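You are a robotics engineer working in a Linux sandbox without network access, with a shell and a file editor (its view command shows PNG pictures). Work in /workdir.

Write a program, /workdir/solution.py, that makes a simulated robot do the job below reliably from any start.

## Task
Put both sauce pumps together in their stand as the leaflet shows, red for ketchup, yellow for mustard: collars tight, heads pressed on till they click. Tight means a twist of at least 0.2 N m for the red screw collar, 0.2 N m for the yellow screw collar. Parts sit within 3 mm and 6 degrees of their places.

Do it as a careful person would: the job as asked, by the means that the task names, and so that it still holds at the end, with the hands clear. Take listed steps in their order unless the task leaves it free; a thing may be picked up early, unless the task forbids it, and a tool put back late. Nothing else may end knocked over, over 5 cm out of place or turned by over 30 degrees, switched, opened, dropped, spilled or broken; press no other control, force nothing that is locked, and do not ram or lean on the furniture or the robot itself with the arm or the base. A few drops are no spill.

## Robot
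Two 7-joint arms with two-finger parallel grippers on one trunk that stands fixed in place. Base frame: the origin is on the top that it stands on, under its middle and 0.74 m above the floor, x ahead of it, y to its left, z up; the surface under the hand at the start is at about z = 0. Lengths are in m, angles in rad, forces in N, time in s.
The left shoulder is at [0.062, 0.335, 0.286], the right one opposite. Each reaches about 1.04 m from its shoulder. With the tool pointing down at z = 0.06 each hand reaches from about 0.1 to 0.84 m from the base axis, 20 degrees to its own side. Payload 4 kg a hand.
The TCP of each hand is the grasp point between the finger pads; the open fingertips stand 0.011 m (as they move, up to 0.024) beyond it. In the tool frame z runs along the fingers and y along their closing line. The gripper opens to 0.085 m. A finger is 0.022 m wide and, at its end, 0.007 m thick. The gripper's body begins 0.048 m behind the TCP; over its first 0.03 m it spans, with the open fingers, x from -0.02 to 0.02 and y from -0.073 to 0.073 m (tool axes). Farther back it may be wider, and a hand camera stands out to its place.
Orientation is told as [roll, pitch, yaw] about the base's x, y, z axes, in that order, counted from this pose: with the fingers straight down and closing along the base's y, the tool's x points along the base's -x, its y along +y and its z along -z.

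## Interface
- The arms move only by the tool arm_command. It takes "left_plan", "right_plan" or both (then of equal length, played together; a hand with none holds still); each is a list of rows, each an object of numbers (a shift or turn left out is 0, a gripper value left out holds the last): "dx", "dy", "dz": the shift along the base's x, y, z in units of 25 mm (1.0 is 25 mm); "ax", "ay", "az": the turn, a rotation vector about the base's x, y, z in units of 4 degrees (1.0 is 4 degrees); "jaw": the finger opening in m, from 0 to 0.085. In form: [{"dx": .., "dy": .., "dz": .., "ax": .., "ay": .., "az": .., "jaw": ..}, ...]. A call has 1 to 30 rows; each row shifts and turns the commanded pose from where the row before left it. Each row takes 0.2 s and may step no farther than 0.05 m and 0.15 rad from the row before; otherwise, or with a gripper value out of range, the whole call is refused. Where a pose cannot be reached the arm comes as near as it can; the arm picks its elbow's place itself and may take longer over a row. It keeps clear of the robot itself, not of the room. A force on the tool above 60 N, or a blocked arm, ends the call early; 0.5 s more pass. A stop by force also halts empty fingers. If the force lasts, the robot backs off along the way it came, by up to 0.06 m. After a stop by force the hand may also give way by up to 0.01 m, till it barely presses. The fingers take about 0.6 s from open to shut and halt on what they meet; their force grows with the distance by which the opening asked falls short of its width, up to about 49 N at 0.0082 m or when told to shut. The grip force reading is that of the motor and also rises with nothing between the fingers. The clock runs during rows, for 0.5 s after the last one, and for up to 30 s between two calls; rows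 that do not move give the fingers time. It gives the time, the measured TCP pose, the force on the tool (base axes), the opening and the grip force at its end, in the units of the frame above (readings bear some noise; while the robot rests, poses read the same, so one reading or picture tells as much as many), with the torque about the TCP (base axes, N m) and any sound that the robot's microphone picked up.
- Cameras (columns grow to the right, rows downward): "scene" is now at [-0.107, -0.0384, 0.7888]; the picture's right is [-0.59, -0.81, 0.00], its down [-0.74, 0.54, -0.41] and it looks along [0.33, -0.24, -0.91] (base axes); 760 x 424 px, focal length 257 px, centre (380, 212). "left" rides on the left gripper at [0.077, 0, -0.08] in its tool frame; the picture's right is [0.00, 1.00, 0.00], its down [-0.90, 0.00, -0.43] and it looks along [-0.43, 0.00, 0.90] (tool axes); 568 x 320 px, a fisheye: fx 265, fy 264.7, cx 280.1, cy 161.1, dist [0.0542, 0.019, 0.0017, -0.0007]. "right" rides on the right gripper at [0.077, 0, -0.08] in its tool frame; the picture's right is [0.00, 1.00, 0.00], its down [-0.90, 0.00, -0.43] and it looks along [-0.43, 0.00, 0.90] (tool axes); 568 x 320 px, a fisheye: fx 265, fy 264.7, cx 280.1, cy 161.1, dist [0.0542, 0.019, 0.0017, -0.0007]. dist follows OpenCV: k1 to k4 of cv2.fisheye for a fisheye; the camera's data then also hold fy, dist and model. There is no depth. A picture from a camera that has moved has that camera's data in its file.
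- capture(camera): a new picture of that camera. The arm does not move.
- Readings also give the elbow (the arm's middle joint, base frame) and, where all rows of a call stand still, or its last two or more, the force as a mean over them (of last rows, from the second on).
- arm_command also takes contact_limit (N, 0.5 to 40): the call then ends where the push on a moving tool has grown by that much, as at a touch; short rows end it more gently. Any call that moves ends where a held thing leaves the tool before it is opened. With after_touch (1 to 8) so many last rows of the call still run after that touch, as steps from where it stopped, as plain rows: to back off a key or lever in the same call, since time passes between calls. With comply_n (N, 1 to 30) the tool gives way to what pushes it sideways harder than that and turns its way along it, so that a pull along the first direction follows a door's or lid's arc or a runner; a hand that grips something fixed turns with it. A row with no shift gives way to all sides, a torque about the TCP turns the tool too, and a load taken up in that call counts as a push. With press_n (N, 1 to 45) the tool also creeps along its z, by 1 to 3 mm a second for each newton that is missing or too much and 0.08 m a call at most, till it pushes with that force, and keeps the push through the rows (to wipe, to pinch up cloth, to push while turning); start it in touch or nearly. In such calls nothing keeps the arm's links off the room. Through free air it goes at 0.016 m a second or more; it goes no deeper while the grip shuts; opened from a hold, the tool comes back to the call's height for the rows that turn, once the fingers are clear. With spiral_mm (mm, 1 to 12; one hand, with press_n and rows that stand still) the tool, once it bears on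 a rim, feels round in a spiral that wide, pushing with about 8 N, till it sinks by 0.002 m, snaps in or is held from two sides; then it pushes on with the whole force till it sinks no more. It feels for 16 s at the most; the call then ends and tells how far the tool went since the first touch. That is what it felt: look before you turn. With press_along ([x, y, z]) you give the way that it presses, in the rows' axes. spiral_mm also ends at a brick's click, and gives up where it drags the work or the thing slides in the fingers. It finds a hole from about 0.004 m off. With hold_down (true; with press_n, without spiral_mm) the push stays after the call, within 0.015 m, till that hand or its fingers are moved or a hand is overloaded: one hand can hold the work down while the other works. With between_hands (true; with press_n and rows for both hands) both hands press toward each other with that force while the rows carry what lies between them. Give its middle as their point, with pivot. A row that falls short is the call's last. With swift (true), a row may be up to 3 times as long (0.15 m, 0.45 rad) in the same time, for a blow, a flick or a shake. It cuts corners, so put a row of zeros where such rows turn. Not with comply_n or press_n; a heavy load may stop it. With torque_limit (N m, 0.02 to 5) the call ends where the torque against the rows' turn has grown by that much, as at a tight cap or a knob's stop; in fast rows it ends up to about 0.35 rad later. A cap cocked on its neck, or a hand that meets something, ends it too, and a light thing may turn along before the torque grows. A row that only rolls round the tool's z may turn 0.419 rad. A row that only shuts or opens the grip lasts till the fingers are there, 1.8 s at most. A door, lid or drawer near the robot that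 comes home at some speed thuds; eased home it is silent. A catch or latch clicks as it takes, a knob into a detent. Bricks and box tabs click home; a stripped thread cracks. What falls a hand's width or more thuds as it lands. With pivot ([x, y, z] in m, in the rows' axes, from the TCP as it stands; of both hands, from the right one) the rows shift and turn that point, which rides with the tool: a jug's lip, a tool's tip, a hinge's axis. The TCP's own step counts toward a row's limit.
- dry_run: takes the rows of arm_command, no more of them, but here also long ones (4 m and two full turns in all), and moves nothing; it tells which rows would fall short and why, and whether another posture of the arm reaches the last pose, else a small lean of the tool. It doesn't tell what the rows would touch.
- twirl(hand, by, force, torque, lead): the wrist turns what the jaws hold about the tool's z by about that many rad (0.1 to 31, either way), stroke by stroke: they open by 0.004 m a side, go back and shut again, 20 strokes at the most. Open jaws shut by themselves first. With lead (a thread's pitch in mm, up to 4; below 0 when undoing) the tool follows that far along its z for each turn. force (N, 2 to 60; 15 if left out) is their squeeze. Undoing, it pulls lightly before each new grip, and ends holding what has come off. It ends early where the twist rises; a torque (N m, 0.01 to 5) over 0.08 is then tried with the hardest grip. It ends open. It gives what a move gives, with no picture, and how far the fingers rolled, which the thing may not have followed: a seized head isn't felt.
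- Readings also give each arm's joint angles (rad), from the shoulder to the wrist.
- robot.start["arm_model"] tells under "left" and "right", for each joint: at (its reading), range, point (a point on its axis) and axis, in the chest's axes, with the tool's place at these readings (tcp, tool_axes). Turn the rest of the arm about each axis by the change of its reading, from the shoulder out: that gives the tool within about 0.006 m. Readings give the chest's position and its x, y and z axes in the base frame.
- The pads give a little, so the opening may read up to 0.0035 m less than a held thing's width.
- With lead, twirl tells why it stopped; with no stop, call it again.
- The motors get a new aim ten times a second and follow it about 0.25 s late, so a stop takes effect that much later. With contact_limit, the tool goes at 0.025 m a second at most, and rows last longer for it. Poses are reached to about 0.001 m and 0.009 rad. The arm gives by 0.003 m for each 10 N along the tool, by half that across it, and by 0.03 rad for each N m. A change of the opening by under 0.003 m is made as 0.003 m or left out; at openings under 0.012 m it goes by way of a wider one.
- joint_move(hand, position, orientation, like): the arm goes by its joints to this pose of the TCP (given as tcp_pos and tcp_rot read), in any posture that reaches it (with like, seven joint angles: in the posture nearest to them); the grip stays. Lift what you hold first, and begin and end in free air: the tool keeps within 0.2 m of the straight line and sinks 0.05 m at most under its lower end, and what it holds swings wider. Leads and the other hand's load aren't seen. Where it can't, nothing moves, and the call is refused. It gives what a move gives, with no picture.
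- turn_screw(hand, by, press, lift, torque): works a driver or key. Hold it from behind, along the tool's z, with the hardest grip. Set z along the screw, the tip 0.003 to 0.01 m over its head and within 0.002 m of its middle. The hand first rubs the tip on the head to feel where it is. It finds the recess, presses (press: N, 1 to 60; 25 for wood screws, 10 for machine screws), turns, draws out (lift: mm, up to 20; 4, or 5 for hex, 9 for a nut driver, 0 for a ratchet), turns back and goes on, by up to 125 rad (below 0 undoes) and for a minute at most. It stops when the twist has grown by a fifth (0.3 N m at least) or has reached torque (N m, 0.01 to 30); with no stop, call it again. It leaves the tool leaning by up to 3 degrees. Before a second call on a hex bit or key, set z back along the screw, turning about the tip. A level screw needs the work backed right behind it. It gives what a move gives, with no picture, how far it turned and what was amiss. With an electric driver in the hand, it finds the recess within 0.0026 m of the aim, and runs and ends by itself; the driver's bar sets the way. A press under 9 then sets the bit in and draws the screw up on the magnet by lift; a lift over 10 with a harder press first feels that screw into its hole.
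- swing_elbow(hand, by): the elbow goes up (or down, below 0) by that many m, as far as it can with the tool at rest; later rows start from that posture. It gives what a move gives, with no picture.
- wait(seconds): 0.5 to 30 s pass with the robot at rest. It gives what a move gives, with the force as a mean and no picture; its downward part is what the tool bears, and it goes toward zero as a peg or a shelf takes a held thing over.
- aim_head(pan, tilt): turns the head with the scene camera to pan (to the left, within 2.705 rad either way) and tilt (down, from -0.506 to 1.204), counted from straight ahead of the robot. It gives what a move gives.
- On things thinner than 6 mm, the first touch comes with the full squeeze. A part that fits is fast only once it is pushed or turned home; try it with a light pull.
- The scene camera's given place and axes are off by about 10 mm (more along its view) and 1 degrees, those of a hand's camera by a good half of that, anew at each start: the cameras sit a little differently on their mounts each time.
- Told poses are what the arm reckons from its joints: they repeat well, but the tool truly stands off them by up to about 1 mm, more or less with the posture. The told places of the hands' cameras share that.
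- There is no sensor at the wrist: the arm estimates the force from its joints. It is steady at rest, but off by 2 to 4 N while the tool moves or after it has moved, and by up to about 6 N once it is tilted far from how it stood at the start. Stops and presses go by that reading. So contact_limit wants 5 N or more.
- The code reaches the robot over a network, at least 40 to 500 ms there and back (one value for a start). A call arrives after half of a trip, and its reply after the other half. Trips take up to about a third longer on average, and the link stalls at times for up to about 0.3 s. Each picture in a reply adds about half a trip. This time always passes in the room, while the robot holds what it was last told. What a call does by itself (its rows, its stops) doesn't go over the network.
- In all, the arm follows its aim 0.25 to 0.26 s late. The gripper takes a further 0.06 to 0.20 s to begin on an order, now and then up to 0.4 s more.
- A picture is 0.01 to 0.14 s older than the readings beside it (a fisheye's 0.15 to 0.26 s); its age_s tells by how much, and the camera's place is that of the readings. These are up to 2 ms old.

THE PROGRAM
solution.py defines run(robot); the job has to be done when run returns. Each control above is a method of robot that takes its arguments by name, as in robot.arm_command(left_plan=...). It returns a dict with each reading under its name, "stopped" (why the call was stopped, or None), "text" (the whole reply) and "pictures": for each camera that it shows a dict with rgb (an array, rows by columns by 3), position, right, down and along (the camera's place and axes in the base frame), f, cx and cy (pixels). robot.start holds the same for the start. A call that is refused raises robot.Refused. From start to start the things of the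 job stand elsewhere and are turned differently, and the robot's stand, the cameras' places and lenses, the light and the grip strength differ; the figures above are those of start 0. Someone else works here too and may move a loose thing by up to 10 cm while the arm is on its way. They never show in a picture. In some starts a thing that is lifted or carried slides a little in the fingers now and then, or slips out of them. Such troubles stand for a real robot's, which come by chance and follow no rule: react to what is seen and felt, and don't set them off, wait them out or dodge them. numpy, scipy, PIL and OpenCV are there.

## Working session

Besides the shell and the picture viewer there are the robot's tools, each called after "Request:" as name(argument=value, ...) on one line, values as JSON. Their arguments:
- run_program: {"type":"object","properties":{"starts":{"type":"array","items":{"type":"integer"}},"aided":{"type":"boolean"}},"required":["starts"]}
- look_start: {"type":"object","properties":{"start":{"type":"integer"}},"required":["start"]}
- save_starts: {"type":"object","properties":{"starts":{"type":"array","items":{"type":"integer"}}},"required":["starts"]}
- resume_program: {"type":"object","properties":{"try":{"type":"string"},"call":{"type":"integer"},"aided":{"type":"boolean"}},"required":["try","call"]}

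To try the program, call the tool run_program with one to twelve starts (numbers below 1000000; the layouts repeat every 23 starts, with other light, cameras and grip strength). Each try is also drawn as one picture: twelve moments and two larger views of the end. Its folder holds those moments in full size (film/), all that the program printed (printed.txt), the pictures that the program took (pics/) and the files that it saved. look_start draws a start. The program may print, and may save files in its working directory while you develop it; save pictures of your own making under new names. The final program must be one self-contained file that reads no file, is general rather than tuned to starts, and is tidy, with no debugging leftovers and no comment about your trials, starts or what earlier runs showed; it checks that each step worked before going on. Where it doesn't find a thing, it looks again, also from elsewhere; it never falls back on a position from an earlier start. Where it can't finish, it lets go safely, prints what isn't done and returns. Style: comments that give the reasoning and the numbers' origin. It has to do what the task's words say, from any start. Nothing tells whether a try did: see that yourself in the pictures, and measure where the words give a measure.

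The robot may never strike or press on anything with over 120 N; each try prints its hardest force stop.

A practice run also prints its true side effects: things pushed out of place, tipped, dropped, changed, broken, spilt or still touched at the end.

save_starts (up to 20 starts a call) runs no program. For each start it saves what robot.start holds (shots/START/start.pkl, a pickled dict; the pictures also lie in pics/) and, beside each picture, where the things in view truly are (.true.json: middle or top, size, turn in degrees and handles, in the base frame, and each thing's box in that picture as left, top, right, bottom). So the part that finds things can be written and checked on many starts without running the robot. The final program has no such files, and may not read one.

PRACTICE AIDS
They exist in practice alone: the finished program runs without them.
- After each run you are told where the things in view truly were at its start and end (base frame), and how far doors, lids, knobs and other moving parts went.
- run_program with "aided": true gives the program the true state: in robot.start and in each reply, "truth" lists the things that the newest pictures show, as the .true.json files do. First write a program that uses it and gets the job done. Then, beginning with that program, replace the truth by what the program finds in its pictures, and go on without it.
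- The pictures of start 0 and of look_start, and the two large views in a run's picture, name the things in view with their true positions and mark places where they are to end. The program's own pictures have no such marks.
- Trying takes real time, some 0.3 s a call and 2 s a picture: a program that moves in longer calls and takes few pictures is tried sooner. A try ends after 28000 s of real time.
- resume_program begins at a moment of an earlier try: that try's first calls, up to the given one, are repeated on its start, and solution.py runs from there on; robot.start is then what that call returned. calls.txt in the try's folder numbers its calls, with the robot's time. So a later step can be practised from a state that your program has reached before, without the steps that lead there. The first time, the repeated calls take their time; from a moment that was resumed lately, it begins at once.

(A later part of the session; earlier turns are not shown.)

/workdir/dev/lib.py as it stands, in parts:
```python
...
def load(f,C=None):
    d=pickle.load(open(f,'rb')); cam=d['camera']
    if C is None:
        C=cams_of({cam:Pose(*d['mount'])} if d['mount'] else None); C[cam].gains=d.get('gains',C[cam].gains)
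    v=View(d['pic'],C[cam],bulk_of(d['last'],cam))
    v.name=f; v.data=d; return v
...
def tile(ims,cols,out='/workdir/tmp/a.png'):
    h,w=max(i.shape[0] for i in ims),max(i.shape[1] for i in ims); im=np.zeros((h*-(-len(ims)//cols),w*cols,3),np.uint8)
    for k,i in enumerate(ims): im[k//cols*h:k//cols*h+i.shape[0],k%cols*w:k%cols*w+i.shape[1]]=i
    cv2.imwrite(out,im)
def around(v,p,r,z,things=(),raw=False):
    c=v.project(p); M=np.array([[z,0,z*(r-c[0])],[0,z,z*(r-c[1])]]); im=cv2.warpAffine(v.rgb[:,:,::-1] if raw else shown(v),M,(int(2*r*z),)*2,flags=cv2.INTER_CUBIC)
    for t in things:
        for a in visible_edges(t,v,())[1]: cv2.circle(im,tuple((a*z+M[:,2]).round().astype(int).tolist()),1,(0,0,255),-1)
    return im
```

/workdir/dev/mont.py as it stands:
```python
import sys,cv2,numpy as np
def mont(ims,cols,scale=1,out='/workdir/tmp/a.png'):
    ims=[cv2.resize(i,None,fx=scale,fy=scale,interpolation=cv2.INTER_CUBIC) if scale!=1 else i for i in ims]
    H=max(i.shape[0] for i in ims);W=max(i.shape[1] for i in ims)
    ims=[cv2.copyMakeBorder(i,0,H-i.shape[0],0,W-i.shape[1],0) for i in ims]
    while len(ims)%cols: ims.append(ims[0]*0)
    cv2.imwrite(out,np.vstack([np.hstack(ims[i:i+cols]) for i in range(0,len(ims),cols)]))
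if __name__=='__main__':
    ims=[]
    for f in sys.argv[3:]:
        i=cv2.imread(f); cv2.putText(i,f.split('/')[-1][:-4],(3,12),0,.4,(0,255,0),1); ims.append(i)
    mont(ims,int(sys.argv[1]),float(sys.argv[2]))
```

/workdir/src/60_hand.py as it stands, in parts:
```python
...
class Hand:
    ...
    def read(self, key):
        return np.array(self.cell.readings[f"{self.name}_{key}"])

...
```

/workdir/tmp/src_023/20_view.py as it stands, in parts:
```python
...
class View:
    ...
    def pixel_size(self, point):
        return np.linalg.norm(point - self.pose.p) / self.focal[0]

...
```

```bash
cd /workdir && sed -n 311,600p src/80_job.py
```

```text
        plan = planner.transfer(places) or not depth and planner.transfer(self.places_aside(part))
        drag = not plan and part.kind is JAR and abs(part.pose.R[2, 0]) > 0.8 and planner.drag(
            lambda shift: self.counter.is_safe(part.middle, shift))
        take, leave = plan or (drag[0] if drag else planner.first_half(), None)
        if not take:
            self.counter.lose(part)  # it may lie otherwise than it seemed
            raise Trouble(f"no hand can move the {part}")
        blockers = take.blockers + (leave.blockers if leave else [])
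        if blockers and depth < 2:  # of two parts that are in each other's way, one has to be nudged
            self.move(blockers[0], self.places_aside(blockers[0]), depth + 1)
            return None
        if drag:
            self.drag(*drag)
            return None
        self.take(take)
        far, angle = take.hand.hold.apart(take.grip.tool.inverse())
        if not leave:
            self.hand_over(take.hand)
            leave = self.way_to_leave(take.hand.other, self.places_aside(part))
        elif far > 0.004 or angle > 8 * DEG:
            leave = self.way_to_leave(take.hand, [leave.place])
        self.leave(leave)
        return leave if leave.place in places else None

    def drag(self, visit, way):
        """Slide a part along under the fingertips, which grip it better than the counter does."""
        hand, part = visit.hand, visit.part
        self.come_down(visit, self.watch)
        hand.push(DRAG)
        hand.push(DRAG, list(map(row, way, way[1:])))
        part.pose = hand.pose @ visit.grip.tool.inverse()
        self.counter.lose(part)
        hand.jaw(OPEN)
        self.rise(hand, visit)

    def hand_over(self, giver):
        """Pass the load to the other hand in the air. That rights a part which lies so that no one grip can."""
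        taker, part = giver.other, giver.load
        grip, offset, posture, waiting = Planner(self.cell, part, self.loose).meeting(giver)
        giver.travel(posture)
        planned = giver.hold
        self.review_load(giver, giver.look())  # it may have swung on being turned over
        far, angle = planned.apart(giver.hold)
        if far > 0.004 or angle > 8 * DEG:
            raise Trouble(f"the {part} has shifted in the fingers")
        goal = giver.pose @ giver.hold @ planned.inverse() @ offset
        taker.jaw(grip.width + TAKING[0][0])
        taker.travel(waiting, goal @ Pose(-WAITING * EZ))
        leaving = taker
        try:
            taker.glide(goal @ Pose(-0.05 * EZ))
            if taker.glide(goal, 0.015, contact_limit=8):
                taker.jaw(0)
            if abs(taker.gap - grip.width) > 0.003:
                raise Trouble(f"the other hand did not get hold of the {part}")
            giver.load, leaving = None, giver
            taker.load, taker.hold, taker.width = part, grip.tool.inverse(), taker.gap
        finally:
            leaving.jaw(leaving.gap + TAKING[0][0] * (leaving is giver or leaving.gap < grip.width + 0.003))
            leaving.glide(leaving.aim @ Pose(-WAITING * EZ), 0.06)
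        giver.park()
        self.review_load(taker, taker.look())

    def way_to_leave(self, hand, places):
        """A visit that suits the way in which the part now sits in the fingers."""
        planner, grip = Planner(self.cell, hand.load, self.loose), Grip(hand.hold.inverse(), hand.gap, proven=True)
        visit = planner.best_visit(hand, planner.leavings(grip, places), hand.joints)
        if not visit or visit.blockers:
            raise Trouble(f"the {hand.load} can't be put there as it is held")
        return visit

    def choose(self, kind, sauce):
        """The loose part for a step; of two alike the nearer."""
        for search in (self.counter.search_nearby, self.counter.search_everywhere):
            search()
            parts = [thing for thing in self.loose if thing.kind is kind and (thing.colour == sauce or thing.colour not in SAUCES)]
            if parts:
                return min(parts, key=lambda part: np.linalg.norm(part.middle - self.stand.middle))
        raise Trouble(f"no {kind.name} was found for the {sauce} pump")

    def clear_stand(self):
        """Put aside the parts that lie in the bays, or that the pumps would shut in."""
        pumps = [Thing(PUMP, self.place_of(JAR, sauce).pose) for sauce in SAUCES]
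        for part in sorted(self.loose, key=lambda part: -part.kind.height):
            for _ in range(3):
                depth = overlap(part, pumps)
                if part.kind is JAR or depth < -0.045 or depth < -0.002 and Planner(self.cell, part, self.loose, pumps).can_take():
                    break
                self.move(part, self.places_aside(part), 1)

    def put_in(self, kind, sauce):
        place = self.place_of(kind, sauce)
        for _ in range(5):
            part = self.choose(kind, sauce)
            if visit := self.move(part, [place]):
                break
        else:
            raise Trouble(f"the {part} did not get to its place")
        if kind in (BALL, SPRING):
            self.check_bore(visit.hand, part, place.host)
        else:
            self.check(visit.hand, part, place)
        self.pumps[sauce][kind] = part

    def check(self, hand, part, place):
        """Make sure that a part is in its place, and note how it sits there. If it isn't, it counts as loose."""
        for count in (4,) if part.kind is HEAD else (2, 4):  # in doubt, and at a spout, look from all sides
            off = self.inspect(hand, part, place, count)
            if off and seated(off):
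                break
        if off and part.kind in (PLUNGER, HEAD) and entered(off, place):  # these stay as they are left
            part.pose = place.pose @ off
        elif off and seated(off):  # no other part can lean, or has more than about 1.2 mm of play
            part.pose = place.pose @ Pose(off.p.clip(-0.0012, 0.0012) * [1, 1, 0], turn(off.yaw * EZ))
        else:
            for pump in self.pumps.values():
                if pump.get(part.kind) is part:
                    del pump[part.kind]
            if off:
                part.pose = place.pose @ off
            else:
                self.counter.lose(part)
            raise Trouble(f"the {part} does not sit in its place")

    def best_hand(self, part, visits):
        """The best of these visits to a part that is in place, by either hand."""
        planner = Planner(self.cell, part, self.loose)
        visits = [planner.best_visit(hand, visits, hand.joints) for hand in self.cell.hands]
        visits = [visit for visit in visits if visit and not visit.blockers]
        if not visits:
            raise Trouble(f"no hand reaches the {part} from above")
        return min(visits, key=lambda visit: visit.cost + visit.seconds + 8 * visit.hand.parked)

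    def over_pump(self, part):
        """Bring the open fingers, straight from above, round a part that is in place. Returns the visit."""
        planner = Planner(self.cell, part, self.loose)
        # A head swings between the pads when held by its cap; its spout is a lever.
        ways = list(side_grips(HEAD, 7, (16, 22), (11,), (90,), (-52,))) if part.kind is HEAD else grips(part.kind)
        best = min(grip.cost for grip in ways)
        visit = self.best_hand(part, [visit for grip in ways if grip.cost < best + 0.5 for visit in planner.takings(grip)])
        visit.part = part.at(part.pose)

        def look(thing, view):
            thing.pose = self.sight_host(part, [view]).pose

        self.come_down(visit, look)
        return visit

    def tighten(self, sauce):
        collar = self.pumps[sauce][COLLAR]
        visit = self.over_pump(collar)
        hand = visit.hand
        reply = self.cell.call("twirl", hand=hand.name, by=20, lead=PITCH, torque=TWIST)
        hand.aim = hand.pose
        self.rise(hand, visit)
        seat = Place(self.pumps[sauce][LID], (0, 0, 25), 12)
        collar.pose = seat.pose
        off = self.inspect(hand, collar, seat)
        if off and not seated(off):
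            collar.pose = seat.pose.shifted(off.p[2] * EZ)
        if "torque asked for" not in str(reply["stopped"]) or not off or not seated(off):
            raise Trouble(f"the {collar} is not tight")

    def press(self, head):
        """Push a head down with the shut fingertips, some 6 N at a time, till it snaps."""
        grip = Grip(Pose((0, 0, HEAD.height + 0.009 + fingertip(0)), TOOL_DOWN), 0)
        visits = [Visit(head, grip, head.pose @ turned @ grip.tool, 0, 0) for turned in equivalents(Pose(), COLLAR)]
        visit = self.best_hand(head, visits)
        hand = visit.hand
        hand.other.park()
        hand.travel(visit.posture, visit.top)
        hand.jaw(0)
        hand.glide(visit.tool, 0.04)
        rest = hand.read("contact_force")[2]
        for _ in range(20):
            hand.rows([{"dz": -0.08}, {}, {}, {}])
            hand.aim = hand.aim.shifted(-0.002 * EZ)
            if "snap" in self.cell.heard or hand.read("contact_force")[2] - rest > 50:  # the robot stops at 60 N
                break
        self.rise(hand, visit)
        return hand

    def click(self, sauce):
        head, place = self.pumps[sauce][HEAD], self.place_of(HEAD, sauce)
        if "snap" not in self.cell.heard:
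            self.check(self.press(head), head, place)
        if "snap" not in self.cell.heard or head.pose.p[2] - place.pose.p[2] > 0.003:
            self.cell.heard = ""
            raise Trouble(f"the {head} has not clicked home")

    def straighten(self, part, place):
        """Bring a plunger or a head into line with its pump. It isn't lifted: that would pull the barrel out."""
        for leeway in (1, 1.2, 1.4, 1.5):  # a part is measured to about 1 mm and 1 degree
            off = place.pose_near(part.pose, part.kind).inverse() @ part.pose
            high = off.p[2] / 0.002 if part.kind is PLUNGER else 0
            spout = np.arccos(off.R[1, 1].clip(-1, 1)) if part.kind is HEAD else 0  # 1.7 degrees are 2 mm at its tip
            if max(high, off.tilt / (3.5 * DEG), spout / (1.7 * DEG)) < leeway:
                return
            visit = self.over_pump(part)
            hand, seen = visit.hand, visit.part.pose
            goal = seen @ Pose(R=off.R.T) @ seen.inverse() @ hand.aim
            hand.jaw(0)
            hand.glide(goal, 0.005, contact_limit=25)
            if high > 0.75:
                hand.push(place.push + 6)
                hand.line_up(goal.p)
            hand.jaw(visit.opening)
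            self.rise(hand, visit)
            part.pose = place.pose_near(part.pose, part.kind)
            self.check(hand, part, place)
        raise Trouble(f"the {part} does not stay in line")

    def step(self, kind, sauce):
        if kind is JAR:
            self.counter.search_nearby()
            self.clear_stand()
        if kind not in self.pumps[sauce]:
            self.put_in(kind, sauce)
        if kind is COLLAR:
            self.tighten(sauce)
        if kind is HEAD:
            self.click(sauce)
        if kind in (PLUNGER, HEAD):
            part, place = self.pumps[sauce][kind], self.place_of(kind, sauce)
            self.straighten(part, place)
            part.pose = place.pose_near(part.pose, kind)

    def set_down(self, hand):
        """The last resort: leave the load on a free spot just as it is held, and see afterward how it lies."""
        hand.check_load()
        R = hand.pose.R if hand.pose.axis[2] < -0.7 else TOOL_DOWN  # a level hand can't go down to the counter
        poses = [Pose(spot + (OVER_PUMPS + 0.12) * EZ, turn(yaw * DEG * EZ) @ R)
                 for spot in self.counter.free_spots(hand.load, self.stand.pose.p, hand) for yaw in range(0, 360, 45)]
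        with contextlib.suppress(Trouble):
            hand.travel(*hand.best_of(poses, np.zeros(len(poses))))
        top = hand.aim
        hand.glide(top.shifted((hand.sag - top.p[2]) * EZ), 0.025, contact_limit=TOUCH)
        self.let_go(hand)
        hand.glide(top, 0.06)

    def let_go(self, hand):
        """Open the fingers, without knowing where their load is going to lie."""
        part, hand.load = hand.load, None
        part.pose = hand.pose @ hand.hold
        self.counter.lose(part)
        hand.jaw(hand.gap + LETTING_GO)

    def withdraw(self):
        """After trouble: the hands go up, and put down what they still hold."""
        for hand in self.cell.hands:
            if hand.load and hand.dropped():
                self.let_go(hand)
            rise = OVER_PUMPS + hand.sag - hand.pose.p[2]
            if rise > 0:
                hand.aim = hand.pose
                hand.glide(hand.aim.shifted(rise * EZ), 0.06)
            with contextlib.suppress(Trouble):
                if hand.load:
                    self.leave(self.way_to_leave(hand, self.places_aside(hand.load, drop=8)))
            if hand.load:
                self.set_down(hand)

    def run(self):
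        self.stand = self.counter.survey()
        for kind, sauce in itertools.product(STEPS, SAUCES):
            self.doubted, self.cell.heard = {}, ""
            for attempt in range(ATTEMPTS if len(self.finished[sauce]) == list(STEPS).index(kind) else 0):
                self.cell.setbacks = attempt
                try:
                    self.withdraw()
                    self.step(kind, sauce)
                    self.finished[sauce].append(kind)
                    break
                except Trouble as trouble:
                    print(f"{sauce} {kind.name}: {trouble}")


def run(robot):
    job = Job(robot)
    try:
        job.run()
        job.withdraw()
        for hand in job.cell.hands:
            hand.park()
    except Trouble as trouble:
        print(trouble)
    for sauce, finished in job.finished.items():
        missing = [kind.name for kind in STEPS if kind not in finished]
        print(f"{sauce} pump: " + (f"not done: {', '.join(missing)}" if missing else "done"))
```

```bash
cd /workdir && cat dev/lib.py dev/ed.py dev/rec.py dev/log.py dev/topple.py tmp/fake.py; ls runs/ | tail -30
```

```text
import sys,pickle,glob,time,json,os; sys.path.insert(0,'/workdir/dev')
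from mont import mont
for _f in sorted(glob.glob('/workdir/src/*.py')): exec(compile(open(_f).read(),_f,'exec'))
np.set_printoptions(precision=3,suppress=True,linewidth=170)
def six(x): return Pose(np.array(x[:3])*MM,turn(np.array(x[3:6])*DEG))
def start_of(n): return pickle.load(open(f'/workdir/shots/{n%23}/start.pkl','rb'))
def tool_of(last,h): return Pose(last[h+'_tcp_pos'],Rotation.from_euler('xyz',last[h+'_tcp_rot']).as_matrix()@TOOL_DOWN)
_arms={}
def bulk_of(last,cam):
    out=[]
    for h in HANDS:
        if h not in _arms: _arms[h]=Arm(start_of(0),h)
        P=tool_of(last,h); A=_arms[h]
        out+=[carried(gripper(min(max(last[h+'_finger_gap'],0),.085)),P.p[None],P.R[None])[0],A.link_balls(np.array(last[h+'_joint angles']))[0,:None if h!=cam else -4],[[*A.shoulder[:2],z,.048] for z in np.arange(.04,.3,.03)]]
    return np.vstack(out)
def cams_of(mounts=None):
    C={n:Camera(n) for n in ('left','right','scene')}
    for n,m in (mounts or {}).items(): C[n].mount=m
    return C
def load(f,C=None):
    d=pickle.load(open(f,'rb')); cam=d['camera']
    if C is None:
        C=cams_of({cam:Pose(*d['mount'])} if d['mount'] else None); C[cam].gains=d.get('gains',C[cam].gains)
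    v=View(d['pic'],C[cam],bulk_of(d['last'],cam))
    v.name=f; v.data=d; return v
def views_of(run,mounts=None,cams=HANDS,bal=True,n=None):
    C=cams_of(mounts)
    vs=[v for v in (load(f,C) for f in sorted(glob.glob(f'/workdir/runs/{run}/v???.pkl'))[:n]) if v.camera.name in cams]
    if bal:
        for c in cams: balance(C[c],vs[:16])
        for v in vs: v.develop()
    return vs
def shown(v): return (v.rgb[:,:,::-1]*(.6+.4*v.free[...,None])).astype(np.uint8)
M3={'right':six([-0.95,-0.38,-7.33,.93,.08,.73]),'left':six([6.07,.88,-1.09,-.19,-.01,-.14])}
C3=cams_of(M3)
def load_old(f,cam='right'):
    d=pickle.load(open(f,'rb')); v=View(d['pic'],C3[cam],bulk_of(d['last'],cam)); v.name=f; v.data=d; return v
def crop(v,things,others=(),z=4,pad=10,reach=2,draw=True):
    things=[t for t in things if v.faces(t)]
    if not things: return np.zeros((10,10,3),np.uint8)
    uv=np.vstack([v.project(t.pose(t.kind.skin)) for t in things])
    lo,hi=np.maximum(uv.min(0)-pad,0).astype(int),np.minimum(uv.max(0)+pad,v.size).astype(int)
    if (hi-lo).min()<3: return np.zeros((10,10,3),np.uint8)
    if z>20: z=z/(hi-lo).max()
    im=cv2.resize(shown(v)[lo[1]:hi[1],lo[0]:hi[0]],None,fx=z,fy=z,interpolation=cv2.INTER_CUBIC)
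    for t in things if draw else ():
        P,px,ac,lit,inner=visible_edges(t,v,[o for o in [*things,*others] if o is not t])
        if not len(P): continue
        o,c=find_edges(v,t.colour,px,ac,lit,inner,reach)
        for a,b,w in zip(px,px+o[:,None]*ac,c):
            A=tuple(((a-lo+.5)*z-.5).round().astype(int).tolist()); B=tuple(((b-lo+.5)*z-.5).round().astype(int).tolist())
            if w>.3: cv2.line(im,A,B,(0,200,0),1)
            cv2.circle(im,A,1,(255,60,0) if w>.3 else (255,0,255),-1)
    return im
BOARD=BOARDS[0]
NAMES={'sauce jar':'JAR','jar lid':'LID','pump barrel':'BARREL','valve ball':'BALL','pump spring':'SPRING','plunger':'PLUNGER','screw collar':'COLLAR','pump head':'HEAD','drying board':'BOARD','leaflet':'LEAFLET'}
def from_truth(t):
    n=t['name']; col=n.split()[0] if n.split()[0] in SAUCES else None
    k=globals().get(NAMES.get(n[len(col)+1:] if col else n,'_none'))
    if k is None: return None
    col=col or {'SPRING':'wire','BOARD':'blue'}.get(k.name.upper())
    R=turn(EZ*t['yaw']*DEG)
    c=np.array([0,-.0305 if k is HEAD else 0,t['size'][2]/2])
    th=Thing(k,Pose(np.array(t['centre'])-R@c,R),col); th.true_tilt=t['tilt']; th.true_centre=np.array(t['centre']); return th
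def truth_things(tr): return [x for x in map(from_truth,tr) if x]
RUNS={int(r.split('start')[1])%23:r.split('/')[-1] for r in sorted(glob.glob('/workdir/runs/01[345]_start*'))}
def all_truth(vs):
    T=[]
    for v in vs:
        for t in truth_things(v.data['truth'] or []):
            if not any(o.kind is t.kind and np.linalg.norm(o.pose.p-t.pose.p)<.01 for o in T): T.append(t)
    for t in T:
        if t.kind is BOARD:
            b=[t.pose.local(o.middle) for o in T if o.kind is BALL and np.linalg.norm(o.middle-t.middle)<.07]
            if b and b[0][0]<0 or not b and support(Thing(BOARDS[1],t.pose,'blue'),vs)[0]>support(t,vs)[0]: t.kind=BOARDS[1]
    return T
def to_six(P): return np.r_[P.p/MM,turn_vector(P.R)/DEG]
def mount_of(vs,cam):
    v=[v for v in vs if v.camera.name==cam][0]; return v.told.inverse()@v.pose
def cal_views(L):
    m=pickle.load(open('/workdir/tmp/mounts.pkl','rb'))[L]; return views_of(RUNS[L],{c:six(x) for c,x in m.items()})
def cams(vs): return list({v.camera.name:v.camera for v in vs}.values())
def truth_all(L,vs):
    ST=pickle.load(open('/workdir/tmp/stands.pkl','rb')); T=all_truth(vs)+[Thing(STAND,Pose(*ST[L]).shifted(-ST[L][0][2]*EZ))]; T[-1].true_tilt=0; return T
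def best_views(vs,t,n,b=8): return sorted([v for v in vs if v.faces(t) and v.shows(v.project(t.middle[None]),b)[0]],key=lambda v:np.linalg.norm(v.pose.p-t.middle))[:n]
KINDS={k.name:k for k in (*STEPS,STAND,LEAFLET,BOARDS[0])}
def things_of(v): return [Thing(KINDS[n],Pose(p,R),c) for n,c,p,R in v.data['things']]
def held_of(v):
    for h,(n,c,p,R) in v.data['holds'].items(): return Thing(KINDS[n],tool_of(v.data['last'],h)@Pose(p,R),c)
def logged(run,pat):
    import re
    return [(f[:-7]+f'v{int(l.split()[2][1:]):03d}.pkl',l) for f in sorted(glob.glob(f'/workdir/runs/{run}/log.txt')) for l in open(f) if re.search(pat,l)]
def nearest_truth(v,t):
    T=[x for x in truth_things(v.data['truth'] or []) if x.kind is t.kind]
    return min(T,key=lambda x:np.linalg.norm(x.true_centre-t.middle)) if T else None
def tile(ims,cols,out='/workdir/tmp/a.png'):
    h,w=max(i.shape[0] for i in ims),max(i.shape[1] for i in ims); im=np.zeros((h*-(-len(ims)//cols),w*cols,3),np.uint8)
    for k,i in enumerate(ims): im[k//cols*h:k//cols*h+i.shape[0],k%cols*w:k%cols*w+i.shape[1]]=i
    cv2.imwrite(out,im)
def around(v,p,r,z,things=(),raw=False):
    c=v.project(p); M=np.array([[z,0,z*(r-c[0])],[0,z,z*(r-c[1])]]); im=cv2.warpAffine(v.rgb[:,:,::-1] if raw else shown(v),M,(int(2*r*z),)*2,flags=cv2.INTER_CUBIC)
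    for t in things:
        for a in visible_edges(t,v,())[1]: cv2.circle(im,tuple((a*z+M[:,2]).round().astype(int).tolist()),1,(0,0,255),-1)
    return im
def sub(f,a,b,n=1):
    f='/workdir/'+f; s=open(f).read(); assert s.count(a)>=1,(f,a); open(f,'w').write(s.replace(a,b) if n==0 else s.replace(a,b,n))
def between(f,a,b,new):
    f='/workdir/'+f; s=open(f).read(); i=s.index(a); j=s.index(b,i) if b else len(s); open(f,'w').write(s[:i]+new+s[j:])


# dev only: record every picture with the readings
import pickle as _pk
_photo = Cell.photograph
def _rec(self, camera):
    cap = self.robot.capture
    box_ = {}
    class _R:
        def __getattr__(s, k): return getattr(robot0, k)
        def capture(s, **k):
            box_['r'] = cap(**k); return box_['r']
    robot0, self.robot = self.robot, _R()
    try: v = _photo(self, camera)
    finally: self.robot = robot0
    self.count = getattr(self, 'count', -1) + 1
    pic = dict(box_['r']['pictures'][camera.name]); pic['rgb'] = np.array(pic['rgb'], np.uint8)
    v.name = f'v{self.count:03d}'
    _pk.dump(dict(pic=pic, camera=camera.name, last={k: x for k, x in self.readings.items() if k not in ('pictures', 'text')}, truth=box_['r'].get('truth'),
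                  mount=(camera.mount.p, camera.mount.R), gains=camera.gains,
                  things=[(t.kind.name, t.colour, t.pose.p, t.pose.R) for t in self.things],
                  holds={h.name: (h.load.kind.name, h.load.colour, h.hold.p, h.hold.R) for h in self.hands if h.load}), open(v.name + '.pkl', 'wb'))
    return v
Cell.photograph = _rec


# dev only: a log of what the program believes, beside the truth when the run is aided
import time as _time
_LOG = open('log.txt', 'w'); _TRUTH = {}; _CELL = []
def _v(x, k=1000, d=1): return '[' + ' '.join(f'{a:.{d}f}' for a in np.ravel(x) * k) + ']'
def log(*a):
    c = _CELL[0]; print(f"{c.readings['t']:.0f}s #{c.calls} v{getattr(c, 'count', -1)}", *a, file=_LOG, flush=True)
_call = Cell.call
def _logged_call(self, name, **k):
    if not _CELL: _CELL.append(self); self.calls = 0
    self.calls += 1
    try: r = _call(self, name, **k)
    except Trouble:
        if name == 'joint_move': log('    refused', k['hand'], 'from', _v(self.readings[k['hand'] + '_joint angles'], 1, 3), 'to', _v(k['like'], 1, 3), 'other', _v(self.readings[HANDS[k['hand'] == HANDS[0]] + '_joint angles'], 1, 3))
        raise
    if r.get('truth'): _TRUTH['now'] = r['truth']
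    if r.get('stopped') or r.get('heard'): log('   ', name, {a: b for a, b in k.items() if 'plan' not in a and a not in ('position', 'orientation', 'like')}, 'STOP', (lambda s: s[-32:] if 'as was asked' in s or 'asked for' in s else s[:400])(str(r.get('stopped')).split(';')[0]), 'HEARD', r.get('heard'), *[_v(r[h + '_contact_force'], 1) for h in HANDS if h + '_plan' in k or k.get('hand') == h])
    return r
Cell.call = _logged_call
def _true(part, pose=None):
    pose = pose or part.pose
    mid = pose([0, -.0305 if part.kind is HEAD else 0, part.kind.height / 2])
    c = [t for t in _TRUTH.get('now', []) if t['name'].split()[-1] == part.kind.name and (part.colour not in SAUCES or part.colour in t['name'])]
    if not c: return ''
    t = min(c, key=lambda t: np.linalg.norm(t['centre'] - mid))
    return f"err{_v(mid - t['centre'])} tilt {pose.tilt / DEG:.1f}/{t['tilt']}" + (f" yaw {pose.yaw / DEG:.1f}/{t['yaw']}" if part.kind.symmetry else '')
def _wrap(cls, name, after=None, before=None):
    f = getattr(cls, name)
    def g(*a, **k):
        s = before(*a, **k) if before else None
        r = f(*a, **k)
        if after: after(r, s, *a, **k)
        return r
    setattr(cls, name, g)
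def _six(P): return _v(P.p) + _v(turn_vector(P.R), 1 / DEG)
def _lean(v): return f'{np.arccos(np.clip(-v.tool.axis[2], -1, 1)) / DEG:.0f}'
_wrap(Counter, 'survey', lambda r, s, self: log('survey', 'stand', _six(r.pose), 'mounts', *[_six(h.camera.mount) for h in self.cell.hands], 'lost', *self.lost))
_wrap(Counter, 'gather', lambda r, s, self, *a, **k: log('gather', len(s), 'wanted; lost', *self.lost, *([f'| {t} {_v(t.middle, d=0)} {t.pose.tilt / DEG:.0f}' for t in s if t not in self.lost] if len(s) < 8 else [])), lambda self, *a, **k: list(self.lost))
def _rev(r, s, self, t, views):
    sh, n = support(t, views, self.others(t)); log('  review', t, r, f'{sh:.2f}/{n:.0f}', 'moved', _v(t.middle - s), _true(t))
_wrap(Counter, 'review', _rev, lambda self, t, v: t.middle)
_wrap(Job, 'step', None, lambda self, k, s: log('=====', s, k.name, f'cpu {_time.process_time():.0f}'))
_wrap(Job, 'take', lambda r, s, self, v: log(' taken, gap', _v(v.hand.gap)), lambda self, v: log(' take', v.part, v.hand.name, _v(v.part.middle, d=0), 'lean', _lean(v), f'cost {v.cost:.0f} grip {v.grip.cost:.0f} open {v.opening * 1000:.0f}'))
_wrap(Job, 'leave', None, lambda self, v: log(' leave', v.hand.load, 'at', v.place.host, _v(v.place.pose.p, d=0), 'lean', _lean(v), f'drop {v.drop * 1000:.0f}'))
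def _load(r, s, self, h, view):
    t = h.load.at(h.pose @ h.hold); sh, n = support(t, [view], self.cell.things)
    log('  load', f'{sh:.2f}/{n:.0f}', 'moved', _v(h.hold(t.kind.middle) - s(t.kind.middle)), _v(turn_vector(h.hold.R @ s.R.T), 1 / DEG), _true(t))
_wrap(Job, 'review_load', _load, lambda self, h, v: h.hold)
def _host(r, s, self, host, views, *part):
    sh, n = support(r, views, [*part, *self.counter.others(host, *part)])
    log('  host', r, f'{sh:.2f}/{n:.0f}', 'moved', _v(r.pose.p - host.pose.p), f'{(r.pose.yaw - host.pose.yaw) / DEG:.1f}', _true(r))
_wrap(Job, 'sight_host', _host)
_wrap(Job, 'lower', lambda r, s, self, h, goal, *a, **k: log('  lower', r, 'from', s, 'to', _v(h.pose.p - goal.p), 'F', _v(h.read('contact_force'), 1)), lambda self, h, goal, *a, **k: _v(h.pose.p - goal.p) + _v(turn_vector(h.pose.R @ goal.R.T), 1 / DEG) + ' M' + _v(h.read('moment'), 1, 2))
_wrap(Job, 'tip_in', lambda r, s, self, h, goal, *a, **k: log('  tip_in', r, 'to', _v(h.pose.p - goal.p), _v(turn_vector(h.pose.R @ goal.R.T), 1 / DEG), 'F', _v(h.read('contact_force'), 1), 'M', _v(h.read('moment'), 1, 2)))
_wrap(Hand, 'push', lambda r, s, h, f, *a, **k: log('   push', f, *k, s, 'moved', _v(h.pose.p - h._p0), 'F', _v(h.read('contact_force'), 1)), lambda h, f, *a, **k: (setattr(h, '_p0', h.pose.p), 'F' + _v(h.read('contact_force'), 1) + ' M' + _v(h.read('moment'), 1, 2))[1])
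_wrap(Job, 'inspect', lambda r, s, self, h, part, place, *a: log('  inspect', part, r and _six(r), r and _true(part, place.pose @ r)))
_wrap(Job, 'press', lambda h, s, self, head: log('  pressed', self.cell.heard))
_wrap(Job, 'over_pump', None, lambda self, part: log(' over_pump', part))
_wrap(Job, 'check_bore', lambda r, s, self, h, part, b: log('  in bore', part))
_wrap(Job, 'set_down', None, lambda self, h: log(' set_down', h.load))
_init = Trouble.__init__
def _trouble(self, *a):
    _init(self, *a)
    if _CELL: log('TROUBLE', *a)
Trouble.__init__ = _trouble
_wrap(Job, 'hand_over', lambda r, s, self, g: log('  handed over', _v(g.other.gap)), lambda self, g: log(' hand_over', g.load, 'from', g.name))
_wrap(Job, 'drag', lambda r, s, self, v, way: log('  dragged to', _v(v.part.middle, d=0)), lambda self, v, way: log(' drag', v.hand.name, _v(v.part.middle, d=0), 'mouth', _v(v.part.pose.axis, 1, 2), 'lean', _lean(v), 'by', _v(way[-1](v.tool.local(v.part.middle)) - v.part.middle, d=0), f'{turn_vector(way[-1].R @ way[0].R.T)[2] / DEG:.0f}'))


# dev only: let each jar fall once, askew, during its lift or on its way; then only the first steps are done
_TOP = {}
def _fall(hand):
    rng = _TOP['rng']
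    _TOP['done'].add(hand.load)
    jar = hand.pose @ hand.hold
    angle = rng.choice([-1, 1]) * rng.uniform(15, 40) * DEG
    log('INJECT drop at', _v(jar.p, d=0), f'roll {angle / DEG:.0f}')
    hand.glide(hand.aim.turned(angle * jar.R[:, 1]).shifted(0.015 * EZ), contact_limit=10)
    hand.cell.call('arm_command', **{hand.name + '_plan': [{'jaw': OPEN, 'dz': 0.3}, {'dz': 0.3}, {'dz': 0.3}, {}, {}]})
    hand.aim = hand.pose
    hand.width = 1.0
    hand.check_load()
_leave = Job.leave
def _dropping_leave(self, visit):
    hand = visit.hand
    if hand.load.kind is JAR and hand.load not in _TOP['done'] and hand.gap > 0.05:
        if _TOP['rng'].random() < 0.5:
            leg = hand.route(visit.posture)[0]
            hand.travel(hand.joints + _TOP['rng'].uniform(0.15, 0.7) * (leg - hand.joints))
        else:
            hand.glide(hand.aim.shifted(-0.06 * EZ))
        _fall(hand)
    return _leave(self, visit)
Job.leave = _dropping_leave


def run(robot):
    _TOP['rng'] = np.random.default_rng(int(abs(np.sum(robot.start['pictures']['scene']['rgb'], dtype=np.int64))))
    _TOP['done'] = set()
    job = Job(robot)
    job.stand = job.counter.survey()
    for sauce in SAUCES:
        job.doubted = {}
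        for attempt in range(6):
            job.cell.setbacks = attempt
            try:
                job.withdraw()
                job.step(JAR, sauce)
                print(sauce, 'jar done')
                break
            except Trouble as trouble:
                print(trouble)
    job.withdraw()
exec(open('/workdir/dev/lib.py').read())
class Fake:
    class Refused(Exception): pass
    def __init__(s,L): s.start=dict(start_of(L))
def setq(cell,hand,q):
    P=hand.arm.pose(q); r=cell.readings
    r[hand.name+'_joint angles']=q; r[hand.name+'_tcp_pos']=P.p; r[hand.name+'_tcp_rot']=Rotation.from_matrix(P.R@TOOL_DOWN).as_euler('xyz'); hand.aim=P
def job_at(f):
    v=load(f); L=int(f.split('start')[1].split('/')[0])%23
    job=Job(Fake(L)); job.cell.readings=dict(job.cell.readings); job.cell.readings.update(v.data['last']); job.cell.things=things_of(v); job.cell.floor=TRAVEL_HEIGHT
    job.stand=[t for t in job.cell.things if t.kind is STAND][0]; job.counter.hull=Delaunay(np.vstack([t.skin[:,:2] for t in job.cell.things]))
    for h in job.cell.hands: h.aim=h.pose
    return job,v
def layout(L):
    job=Job(Fake(L)); K={k.name:k for k in (*STEPS,STAND,LEAFLET)}
    job.cell.things=[Thing(K.get(n) or BOARDS[b],Pose(p,R),c) for n,b,c,p,R in pickle.load(open(f'/workdir/tmp/things{L}.pkl','rb'))]
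    job.counter.hull=Delaunay(np.vstack([t.skin[:,:2] for t in job.cell.things])); job.cell.floor=TRAVEL_HEIGHT
    job.stand=[t for t in job.cell.things if t.kind is STAND][0]
    return job
022_start11
022_start2
022_start4
022_start6
023_start161
023_start162
023_start163
023_start164
023_start165
023_start166
023_start167
023_start168
023_start169
023_start170
023_start171
023_start172
024_start171
025_start171
026_start173
026_start174
026_start175
026_start176
026_start177
026_start178
026_start179
026_start180
026_start181
026_start182
026_start183
026_start184
```

```bash
cd /workdir && cut -c1-220 runs/026_start177/log.txt | head -80; echo ......; cut -c1-220 runs/026_start178/log.txt | head -70
```

```text
83s #53 v15 gather 20 wanted; lost
163s #80 v23 survey stand [495.2 -70.6 -0.1][-0.0 0.0 135.0] mounts [-1.6 -4.4 2.1][0.2 -0.3 0.1] [3.9 -4.6 -5.4][-0.5 0.1 0.1] lost
171s #81 v23 ===== red jar cpu 95
171s #81 v23  take jar right [696 -434 50] lean 0 cost 0 grip 2 open 78
184s #86 v24   review jar True 0.95/231 moved [0.6 0.7 -0.1] err[1.1 -0.2 -0.0] tilt 0.0/0 yaw -115.0/65.0
188s #89 v25   review jar True 0.91/241 moved [0.2 0.1 -0.0] err[1.3 -0.1 -0.0] tilt 0.0/0 yaw -115.0/65.0
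193s #93 v26   review jar True 0.80/163 moved [0.2 -0.1 -0.0] err[1.5 -0.2 -0.0] tilt 0.1/0 yaw -114.9/65.0
201s #99 v27   load 0.86/131 moved [0.2 0.3 -0.1] [0.1 -0.4 0.3] err[2.0 -0.3 0.1] tilt 0.5/0 yaw -115.2/65.0
201s #99 v27  taken, gap [58.0]
202s #100 v27 INJECT drop at [698 -434 89] roll 19
206s #102 v27     arm_command {} STOP None HEARD thud [-0.8 -1.9 -0.7]
206s #102 v27 TROUBLE the jar slipped out of the fingers
208s #104 v27 ===== red jar cpu 98
226s #116 v31 gather 1 wanted; lost | jar [644 -342 50] 0
226s #116 v31  take jar right [644 -342 50] lean 0 cost 0 grip 2 open 78
240s #119 v32   review jar True 0.94/243 moved [0.6 0.5 0.0] err[1.6 -0.3 -0.0] tilt 0.0/0 yaw -107.3/73.0
244s #122 v33   review jar True 0.90/254 moved [0.5 -0.0 -0.0] err[2.1 -0.3 -0.0] tilt 0.0/0 yaw -107.3/73.0
249s #126 v34   review jar True 0.85/166 moved [0.2 0.1 -0.0] err[2.3 -0.2 -0.0] tilt 0.1/0 yaw -107.3/73.0
257s #132 v35   load 0.83/127 moved [-0.1 0.3 -0.1] [0.1 -0.4 0.6] err[1.3 0.2 0.7] tilt 0.5/0 yaw -107.9/72.0
257s #132 v35  taken, gap [58.0]
257s #132 v35  leave jar at stand [532 -107 6] lean 0 drop 0
268s #136 v36   load 0.75/134 moved [-0.1 -0.2 0.0] [0.1 0.0 -0.2] err[-0.6 -1.1 -0.3] tilt 0.1/0 yaw 135.2/-45.0
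268s #136 v36   host stand 0.76/389 moved [0.0 -0.1 -0.1] -0.1 
270s #139 v37   load 0.70/135 moved [-0.0 0.3 0.0] [0.0 0.0 -0.0] err[-0.5 -1.3 -0.2] tilt 0.1/0 yaw 135.3/-45.0
270s #139 v37   host stand 0.76/395 moved [0.3 -0.3 -0.1] -0.1 
288s #149 v37   tip_in True to [-0.0 0.6 0.1] [0.2 0.1 0.1] F [-1.8 0.5 -1.6] M [-0.10 -0.32 0.02]
298s #158 v39   inspect jar [0.7 -0.3 -0.9][0.1 0.3 0.1] err[-0.5 -0.5 -1.0] tilt 0.3/0 yaw 135.1/-45.0
301s #159 v39 ===== yellow jar cpu 108
301s #159 v39  take jar right [75 158 50] lean 15 cost 5 grip 5 open 78
326s #162 v40   review jar True 0.92/226 moved [0.9 -0.1 -0.0] err[0.6 0.1 -0.0] tilt 0.0/0 yaw -140.5/39.0
330s #165 v41   review jar True 0.83/226 moved [0.4 0.3 -0.0] err[1.0 0.4 -0.0] tilt 0.0/0 yaw -140.5/39.0
335s #169 v42   review jar True 0.81/226 moved [0.2 0.1 -0.0] err[1.2 0.5 -0.0] tilt 0.0/0 yaw -140.6/39.0
342s #175 v43   load 0.79/183 moved [0.0 0.3 0.0] [0.2 0.2 -0.2] err[0.7 0.8 0.1] tilt 0.2/0 yaw -140.4/40.0
342s #175 v43  taken, gap [58.0]
344s #176 v43 INJECT drop at [276 111 147] roll -25
348s #178 v43     arm_command {} STOP None HEARD thud [-1.1 -2.3 -2.0]
348s #178 v43 TROUBLE the jar slipped out of the fingers
349s #179 v43 ===== yellow jar cpu 128
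382s #195 v47 gather 1 wanted; lost jar
419s #210 v51 gather 1 wanted; lost jar
457s #224 v55 TROUBLE the left arm reaches none of the poses
490s #246 v62 TROUBLE the right arm reaches none of the poses
501s #255 v65 gather 1 wanted; lost | jar [323 188 34] 81
501s #255 v65  take jar right [323 188 34] lean 21 cost 14 grip 31 open 12
525s #260 v66   review jar True 0.63/163 moved [-0.4 2.3 1.9] err[0.6 1.1 -5.6] tilt 72.7/73 yaw 122.1/-56.0
525s #260 v66 TROUBLE the jar lies otherwise than it seemed from afar
526s #261 v66 ===== yellow jar cpu 162
526s #261 v66  take jar right [323 190 36] lean 13 cost 10 grip 31 open 12
534s #264 v67   review jar True 0.65/163 moved [0.3 0.8 -0.2] err[0.9 1.9 -5.8] tilt 72.6/73 yaw 122.7/-56.0
537s #267 v68   review jar True 0.94/118 moved [-0.2 0.2 3.2] err[0.7 2.1 -2.6] tilt 73.5/73 yaw 123.5/-56.0
544s #272 v69   review jar True 0.89/123 moved [-0.3 -0.0 1.2] err[0.3 2.1 -1.4] tilt 73.2/73 yaw 123.8/-56.0
551s #278 v70   load 0.90/110 moved [0.2 -0.5 -0.0] [0.1 -0.2 0.0] err[-0.2 2.2 -1.6] tilt 72.9/73 yaw 123.9/-55.0
551s #278 v70  taken, gap [2.9]
551s #278 v70  leave jar at jar [600 -380 0] lean 60 drop 0
556s #280 v70 TROUBLE joint_move was refused: it found no way there; nothing moved
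556s #280 v70     refused right from [0.236 0.592 -0.236 1.466 -1.988 -0.267 -0.126] to [-0.688 0.354 -0.096 1.992 -1.263 1.065 -0.925] other [-0.380 -0.150 0.483 1.670 0.122 1.082 -0.110]
556s #281 v70 TROUBLE joint_move was refused: it found no way there; nothing moved
556s #281 v70     refused right from [0.236 0.592 -0.236 1.466 -1.988 -0.267 -0.126] to [-0.226 0.473 -0.166 1.729 -1.626 0.399 -0.525] other [-0.380 -0.150 0.483 1.670 0.122 1.082 -0.110]
568s #288 v71   load 0.83/94 moved [-0.0 0.8 0.0] [0.3 -0.4 0.6] err[2.7 1.5 0.7] tilt 0.5/0 yaw 44.3/-135.0
568s #288 v71   host jar 0.33/45 moved [0.0 0.0 0.0] 0.0 err[3.0 1.0 -24.0] tilt 0.0/0 yaw 45.0/-135.0
570s #291 v72   load 0.85/92 moved [0.4 0.3 -0.4] [0.3 0.1 0.0] err[1.3 1.8 1.4] tilt 0.1/0 yaw 44.5/-134.0
570s #291 v72   host jar 0.51/42 moved [0.0 0.0 0.0] 0.0 err[2.0 2.0 -6.0] tilt 0.0/0 yaw 45.0/-134.0
574s #293 v72   lower True from [0.5 0.3 4.6][-0.1 0.1 -0.1] M[-0.26 0.17 0.44] to [-0.8 0.3 0.9] F [1.2 -2.5 5.4]
579s #296 v72  take jar right [600 -380 50] lean 0 cost 4 grip 0 open 78
587s #300 v73   review jar True 0.92/228 moved [-1.7 -1.0 -0.0] err[0.3 0.0 -0.0] tilt 0.0/0 yaw 46.1/-134.0
590s #303 v74   review jar True 0.91/251 moved [-0.6 0.1 -0.0] err[-0.3 0.1 -0.0] tilt 0.0/0 yaw 46.1/-134.0
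595s #307 v75   review jar True 0.83/201 moved [-0.2 0.0 0.0] err[-0.5 0.2 -0.0] tilt 0.0/0 yaw 46.1/-134.0
603s #313 v76   load 0.81/166 moved [-0.3 0.5 0.1] [0.0 -0.2 0.3] err[-1.1 0.8 -0.1] tilt 0.1/0 yaw 45.8/-134.0
603s #313 v76  taken, gap [58.0]
603s #313 v76  leave jar at stand [458 -34 6] lean 0 drop 0
609s #317 v77   load 0.73/168 moved [0.2 -0.0 0.1] [0.1 0.1 -0.2] err[0.4 -1.0 -0.6] tilt 0.4/0 yaw 135.2/-45.0
609s #317 v77   host stand 0.69/312 moved [0.5 -0.4 -0.2] 0.1 
612s #320 v78   load 0.74/179 moved [0.2 -0.0 -0.0] [-0.0 0.0 0.0] err[-0.2 -0.1 -0.3] tilt 0.2/0 yaw 135.2/-45.0
612s #320 v78   host stand 0.77/354 moved [0.3 -0.1 -0.1] 0.0 
626s #328 v78   tip_in True to [0.2 0.2 0.2] [0.0 0.0 0.1] F [-2.2 0.0 -2.5] M [-0.14 -0.42 0.01]
640s #337 v80   inspect jar [0.3 -0.7 -0.1][-0.4 -0.2 0.3] err[-0.3 0.5 -0.2] tilt 0.4/0 yaw 135.3/-45.0
......
92s #54 v15 gather 20 wanted; lost spring spring
210s #96 v27 gather 2 wanted; lost spring | spring [457 -165 20] 0
236s #110 v31 gather 1 wanted; lost | spring [166 355 20] 0
236s #110 v31 survey stand [494.7 -70.6 -0.1][0.0 0.0 135.0] mounts [0.2 -1.3 -0.9][0.3 0.4 0.1] [-1.9 -1.2 -6.6][0.0 -0.2 0.3] lost
239s #111 v31 ===== red jar cpu 78
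239s #111 v31  take jar left [402 182 50] lean 0 cost 0 grip 0 open 78
252s #116 v32   review jar True 0.95/231 moved [0.0 -0.8 -0.0] err[-0.5 0.2 -0.0] tilt 0.0/0 yaw 57.4/58.0
256s #119 v33   review jar True 0.94/263 moved [-0.0 -0.2 -0.0] err[-0.5 -0.0 -0.0] tilt 0.0/0 yaw 57.5/58.0
261s #123 v34   review jar True 0.81/203 moved [-0.0 0.2 0.0] err[-0.5 0.1 -0.0] tilt 0.0/0 yaw 57.5/58.0
270s #129 v35   load 0.82/182 moved [-0.4 0.4 -0.0] [0.0 -0.1 0.1] err[-0.5 0.2 0.2] tilt 0.0/0 yaw 57.5/58.0
270s #129 v35  taken, gap [58.0]
271s #130 v35 INJECT drop at [402 181 89] roll -28
275s #132 v35     arm_command {} STOP None HEARD thud [-2.6 -2.5 -0.3]
275s #132 v35 TROUBLE the jar slipped out of the fingers
277s #134 v35 ===== red jar cpu 79
299s #146 v39 gather 1 wanted; lost | jar [425 352 29] 90
299s #146 v39  take jar left [425 352 29] lean 45 cost 6 grip 27 open 22
311s #149 v40   review jar True 0.64/216 moved [0.2 -1.0 0.0] err[0.2 -1.0 -0.0] tilt 90.0/90 yaw -112.9/-121.0
315s #152 v41   review jar True 0.80/138 moved [0.4 -0.8 0.0] err[0.6 -1.8 -0.0] tilt 90.0/90 yaw 67.3/-121.0
315s #152 v41 TROUBLE the jar lies otherwise than it seemed from afar
318s #153 v41 ===== red jar cpu 86
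318s #153 v41  take jar left [426 350 29] lean 45 cost 8 grip 27 open 22
325s #156 v42   review jar True 0.66/142 moved [-0.5 1.3 -0.0] err[0.0 -0.5 -0.0] tilt 89.9/90 yaw -112.8/-121.0
325s #156 v42 TROUBLE the jar lies otherwise than it seemed from afar
327s #157 v42 ===== red jar cpu 87
327s #157 v42  take jar left [425 352 29] lean 45 cost 8 grip 30 open 22
336s #160 v43   review jar True 0.84/133 moved [0.1 0.9 0.0] err[0.1 0.4 -0.0] tilt 90.0/90 yaw -112.9/-121.0
336s #160 v43 TROUBLE the jar lies otherwise than it seemed from afar
338s #161 v43 ===== red jar cpu 88
338s #161 v43  take jar right [425 352 29] lean 45 cost 7 grip 27 open 22
350s #166 v44   review jar True 0.70/157 moved [-0.5 -2.2 0.0] err[-0.4 -1.8 -0.0] tilt 90.0/90 yaw -113.2/-121.0
350s #166 v44 TROUBLE the jar lies otherwise than it seemed from afar
352s #167 v44 ===== red jar cpu 89
352s #167 v44  take jar left [425 350 29] lean 45 cost 8 grip 29 open 22
369s #172 v45   review jar True 0.80/143 moved [0.8 1.6 0.0] err[0.4 -0.2 -0.0] tilt 90.0/90 yaw 66.9/-121.0
369s #172 v45 TROUBLE the jar lies otherwise than it seemed from afar
370s #173 v45 ===== yellow jar cpu 90
370s #173 v45  take jar left [425 352 29] lean 45 cost 6 grip 27 open 22
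380s #176 v46   review jar True 0.67/144 moved [-0.7 -0.9 -0.0] err[-0.3 -1.1 -0.0] tilt 89.9/90 yaw -113.2/-121.0
380s #176 v46 TROUBLE the jar lies otherwise than it seemed from afar
382s #177 v46 ===== yellow jar cpu 93
382s #177 v46  take jar left [425 351 29] lean 45 cost 7 grip 27 open 22
389s #180 v47   review jar True 0.69/220 moved [0.7 0.4 0.0] err[0.4 -0.7 -0.0] tilt 90.0/90 yaw -113.0/-121.0
392s #183 v48   review jar True 0.80/139 moved [0.2 -0.9 0.0] err[0.6 -1.7 0.0] tilt 90.0/90 yaw 67.1/-121.0
392s #183 v48 TROUBLE the jar lies otherwise than it seemed from afar
396s #184 v48 ===== yellow jar cpu 95
396s #184 v48  take jar left [426 350 29] lean 60 cost 10 grip 23 open 22
412s #189 v49   review jar True 0.89/124 moved [-0.2 1.0 -0.0] err[0.5 -0.6 -0.0] tilt 90.0/90 yaw 67.0/-121.0
412s #189 v49 TROUBLE the jar lies otherwise than it seemed from afar
413s #190 v49 ===== yellow jar cpu 96
413s #190 v49  take jar left [425 351 29] lean 45 cost 6 grip 29 open 22
428s #195 v50   review jar True 0.82/136 moved [0.1 1.0 -0.0] err[0.5 0.4 -0.0] tilt 90.0/90 yaw -112.9/-121.0
428s #195 v50 TROUBLE the jar lies otherwise than it seemed from afar
429s #196 v50 ===== yellow jar cpu 97
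429s #196 v50  take jar left [426 352 29] lean 60 cost 10 grip 23 open 22
446s #203 v51   review jar True 0.85/117 moved [-0.3 -1.5 0.0] err[0.2 -1.1 -0.0] tilt 90.0/90 yaw 67.0/-121.0
446s #203 v51 TROUBLE the jar lies otherwise than it seemed from afar
448s #204 v51 ===== yellow jar cpu 97
448s #204 v51  take jar left [425 351 29] lean 45 cost 7 grip 27 open 22
465s #211 v52   review jar True 0.68/220 moved [0.0 0.4 0.0] err[0.2 -0.7 -0.0] tilt 90.0/90 yaw -112.9/-121.0
468s #214 v53   review jar True 0.80/142 moved [-0.3 -0.8 0.0] err[-0.1 -1.5 0.0] tilt 90.0/90 yaw 67.0/-121.0
468s #214 v53 TROUBLE the jar lies otherwise than it seemed from afar
```

```bash
cd /workdir && cat > tmp/m1.py <<'E'
exec(open('/workdir/dev/lib.py').read())
ims=[]
for n in (36,37,38,39,40,41):
    v=load(f'runs/026_start178/v{n:03d}.pkl')
    T=[t for t in v.data['truth'] if 'jar' in t['name'] and 'lid' not in t['name'] and t['tilt']>30]
    c=np.array([.425,.352,.029])
    r=0.1/v.pixel_size(c)
    ims.append(around(v,c,r,220/r))
tile(ims,3)
E
python tmp/m1.py
```

```text
(no output)
```

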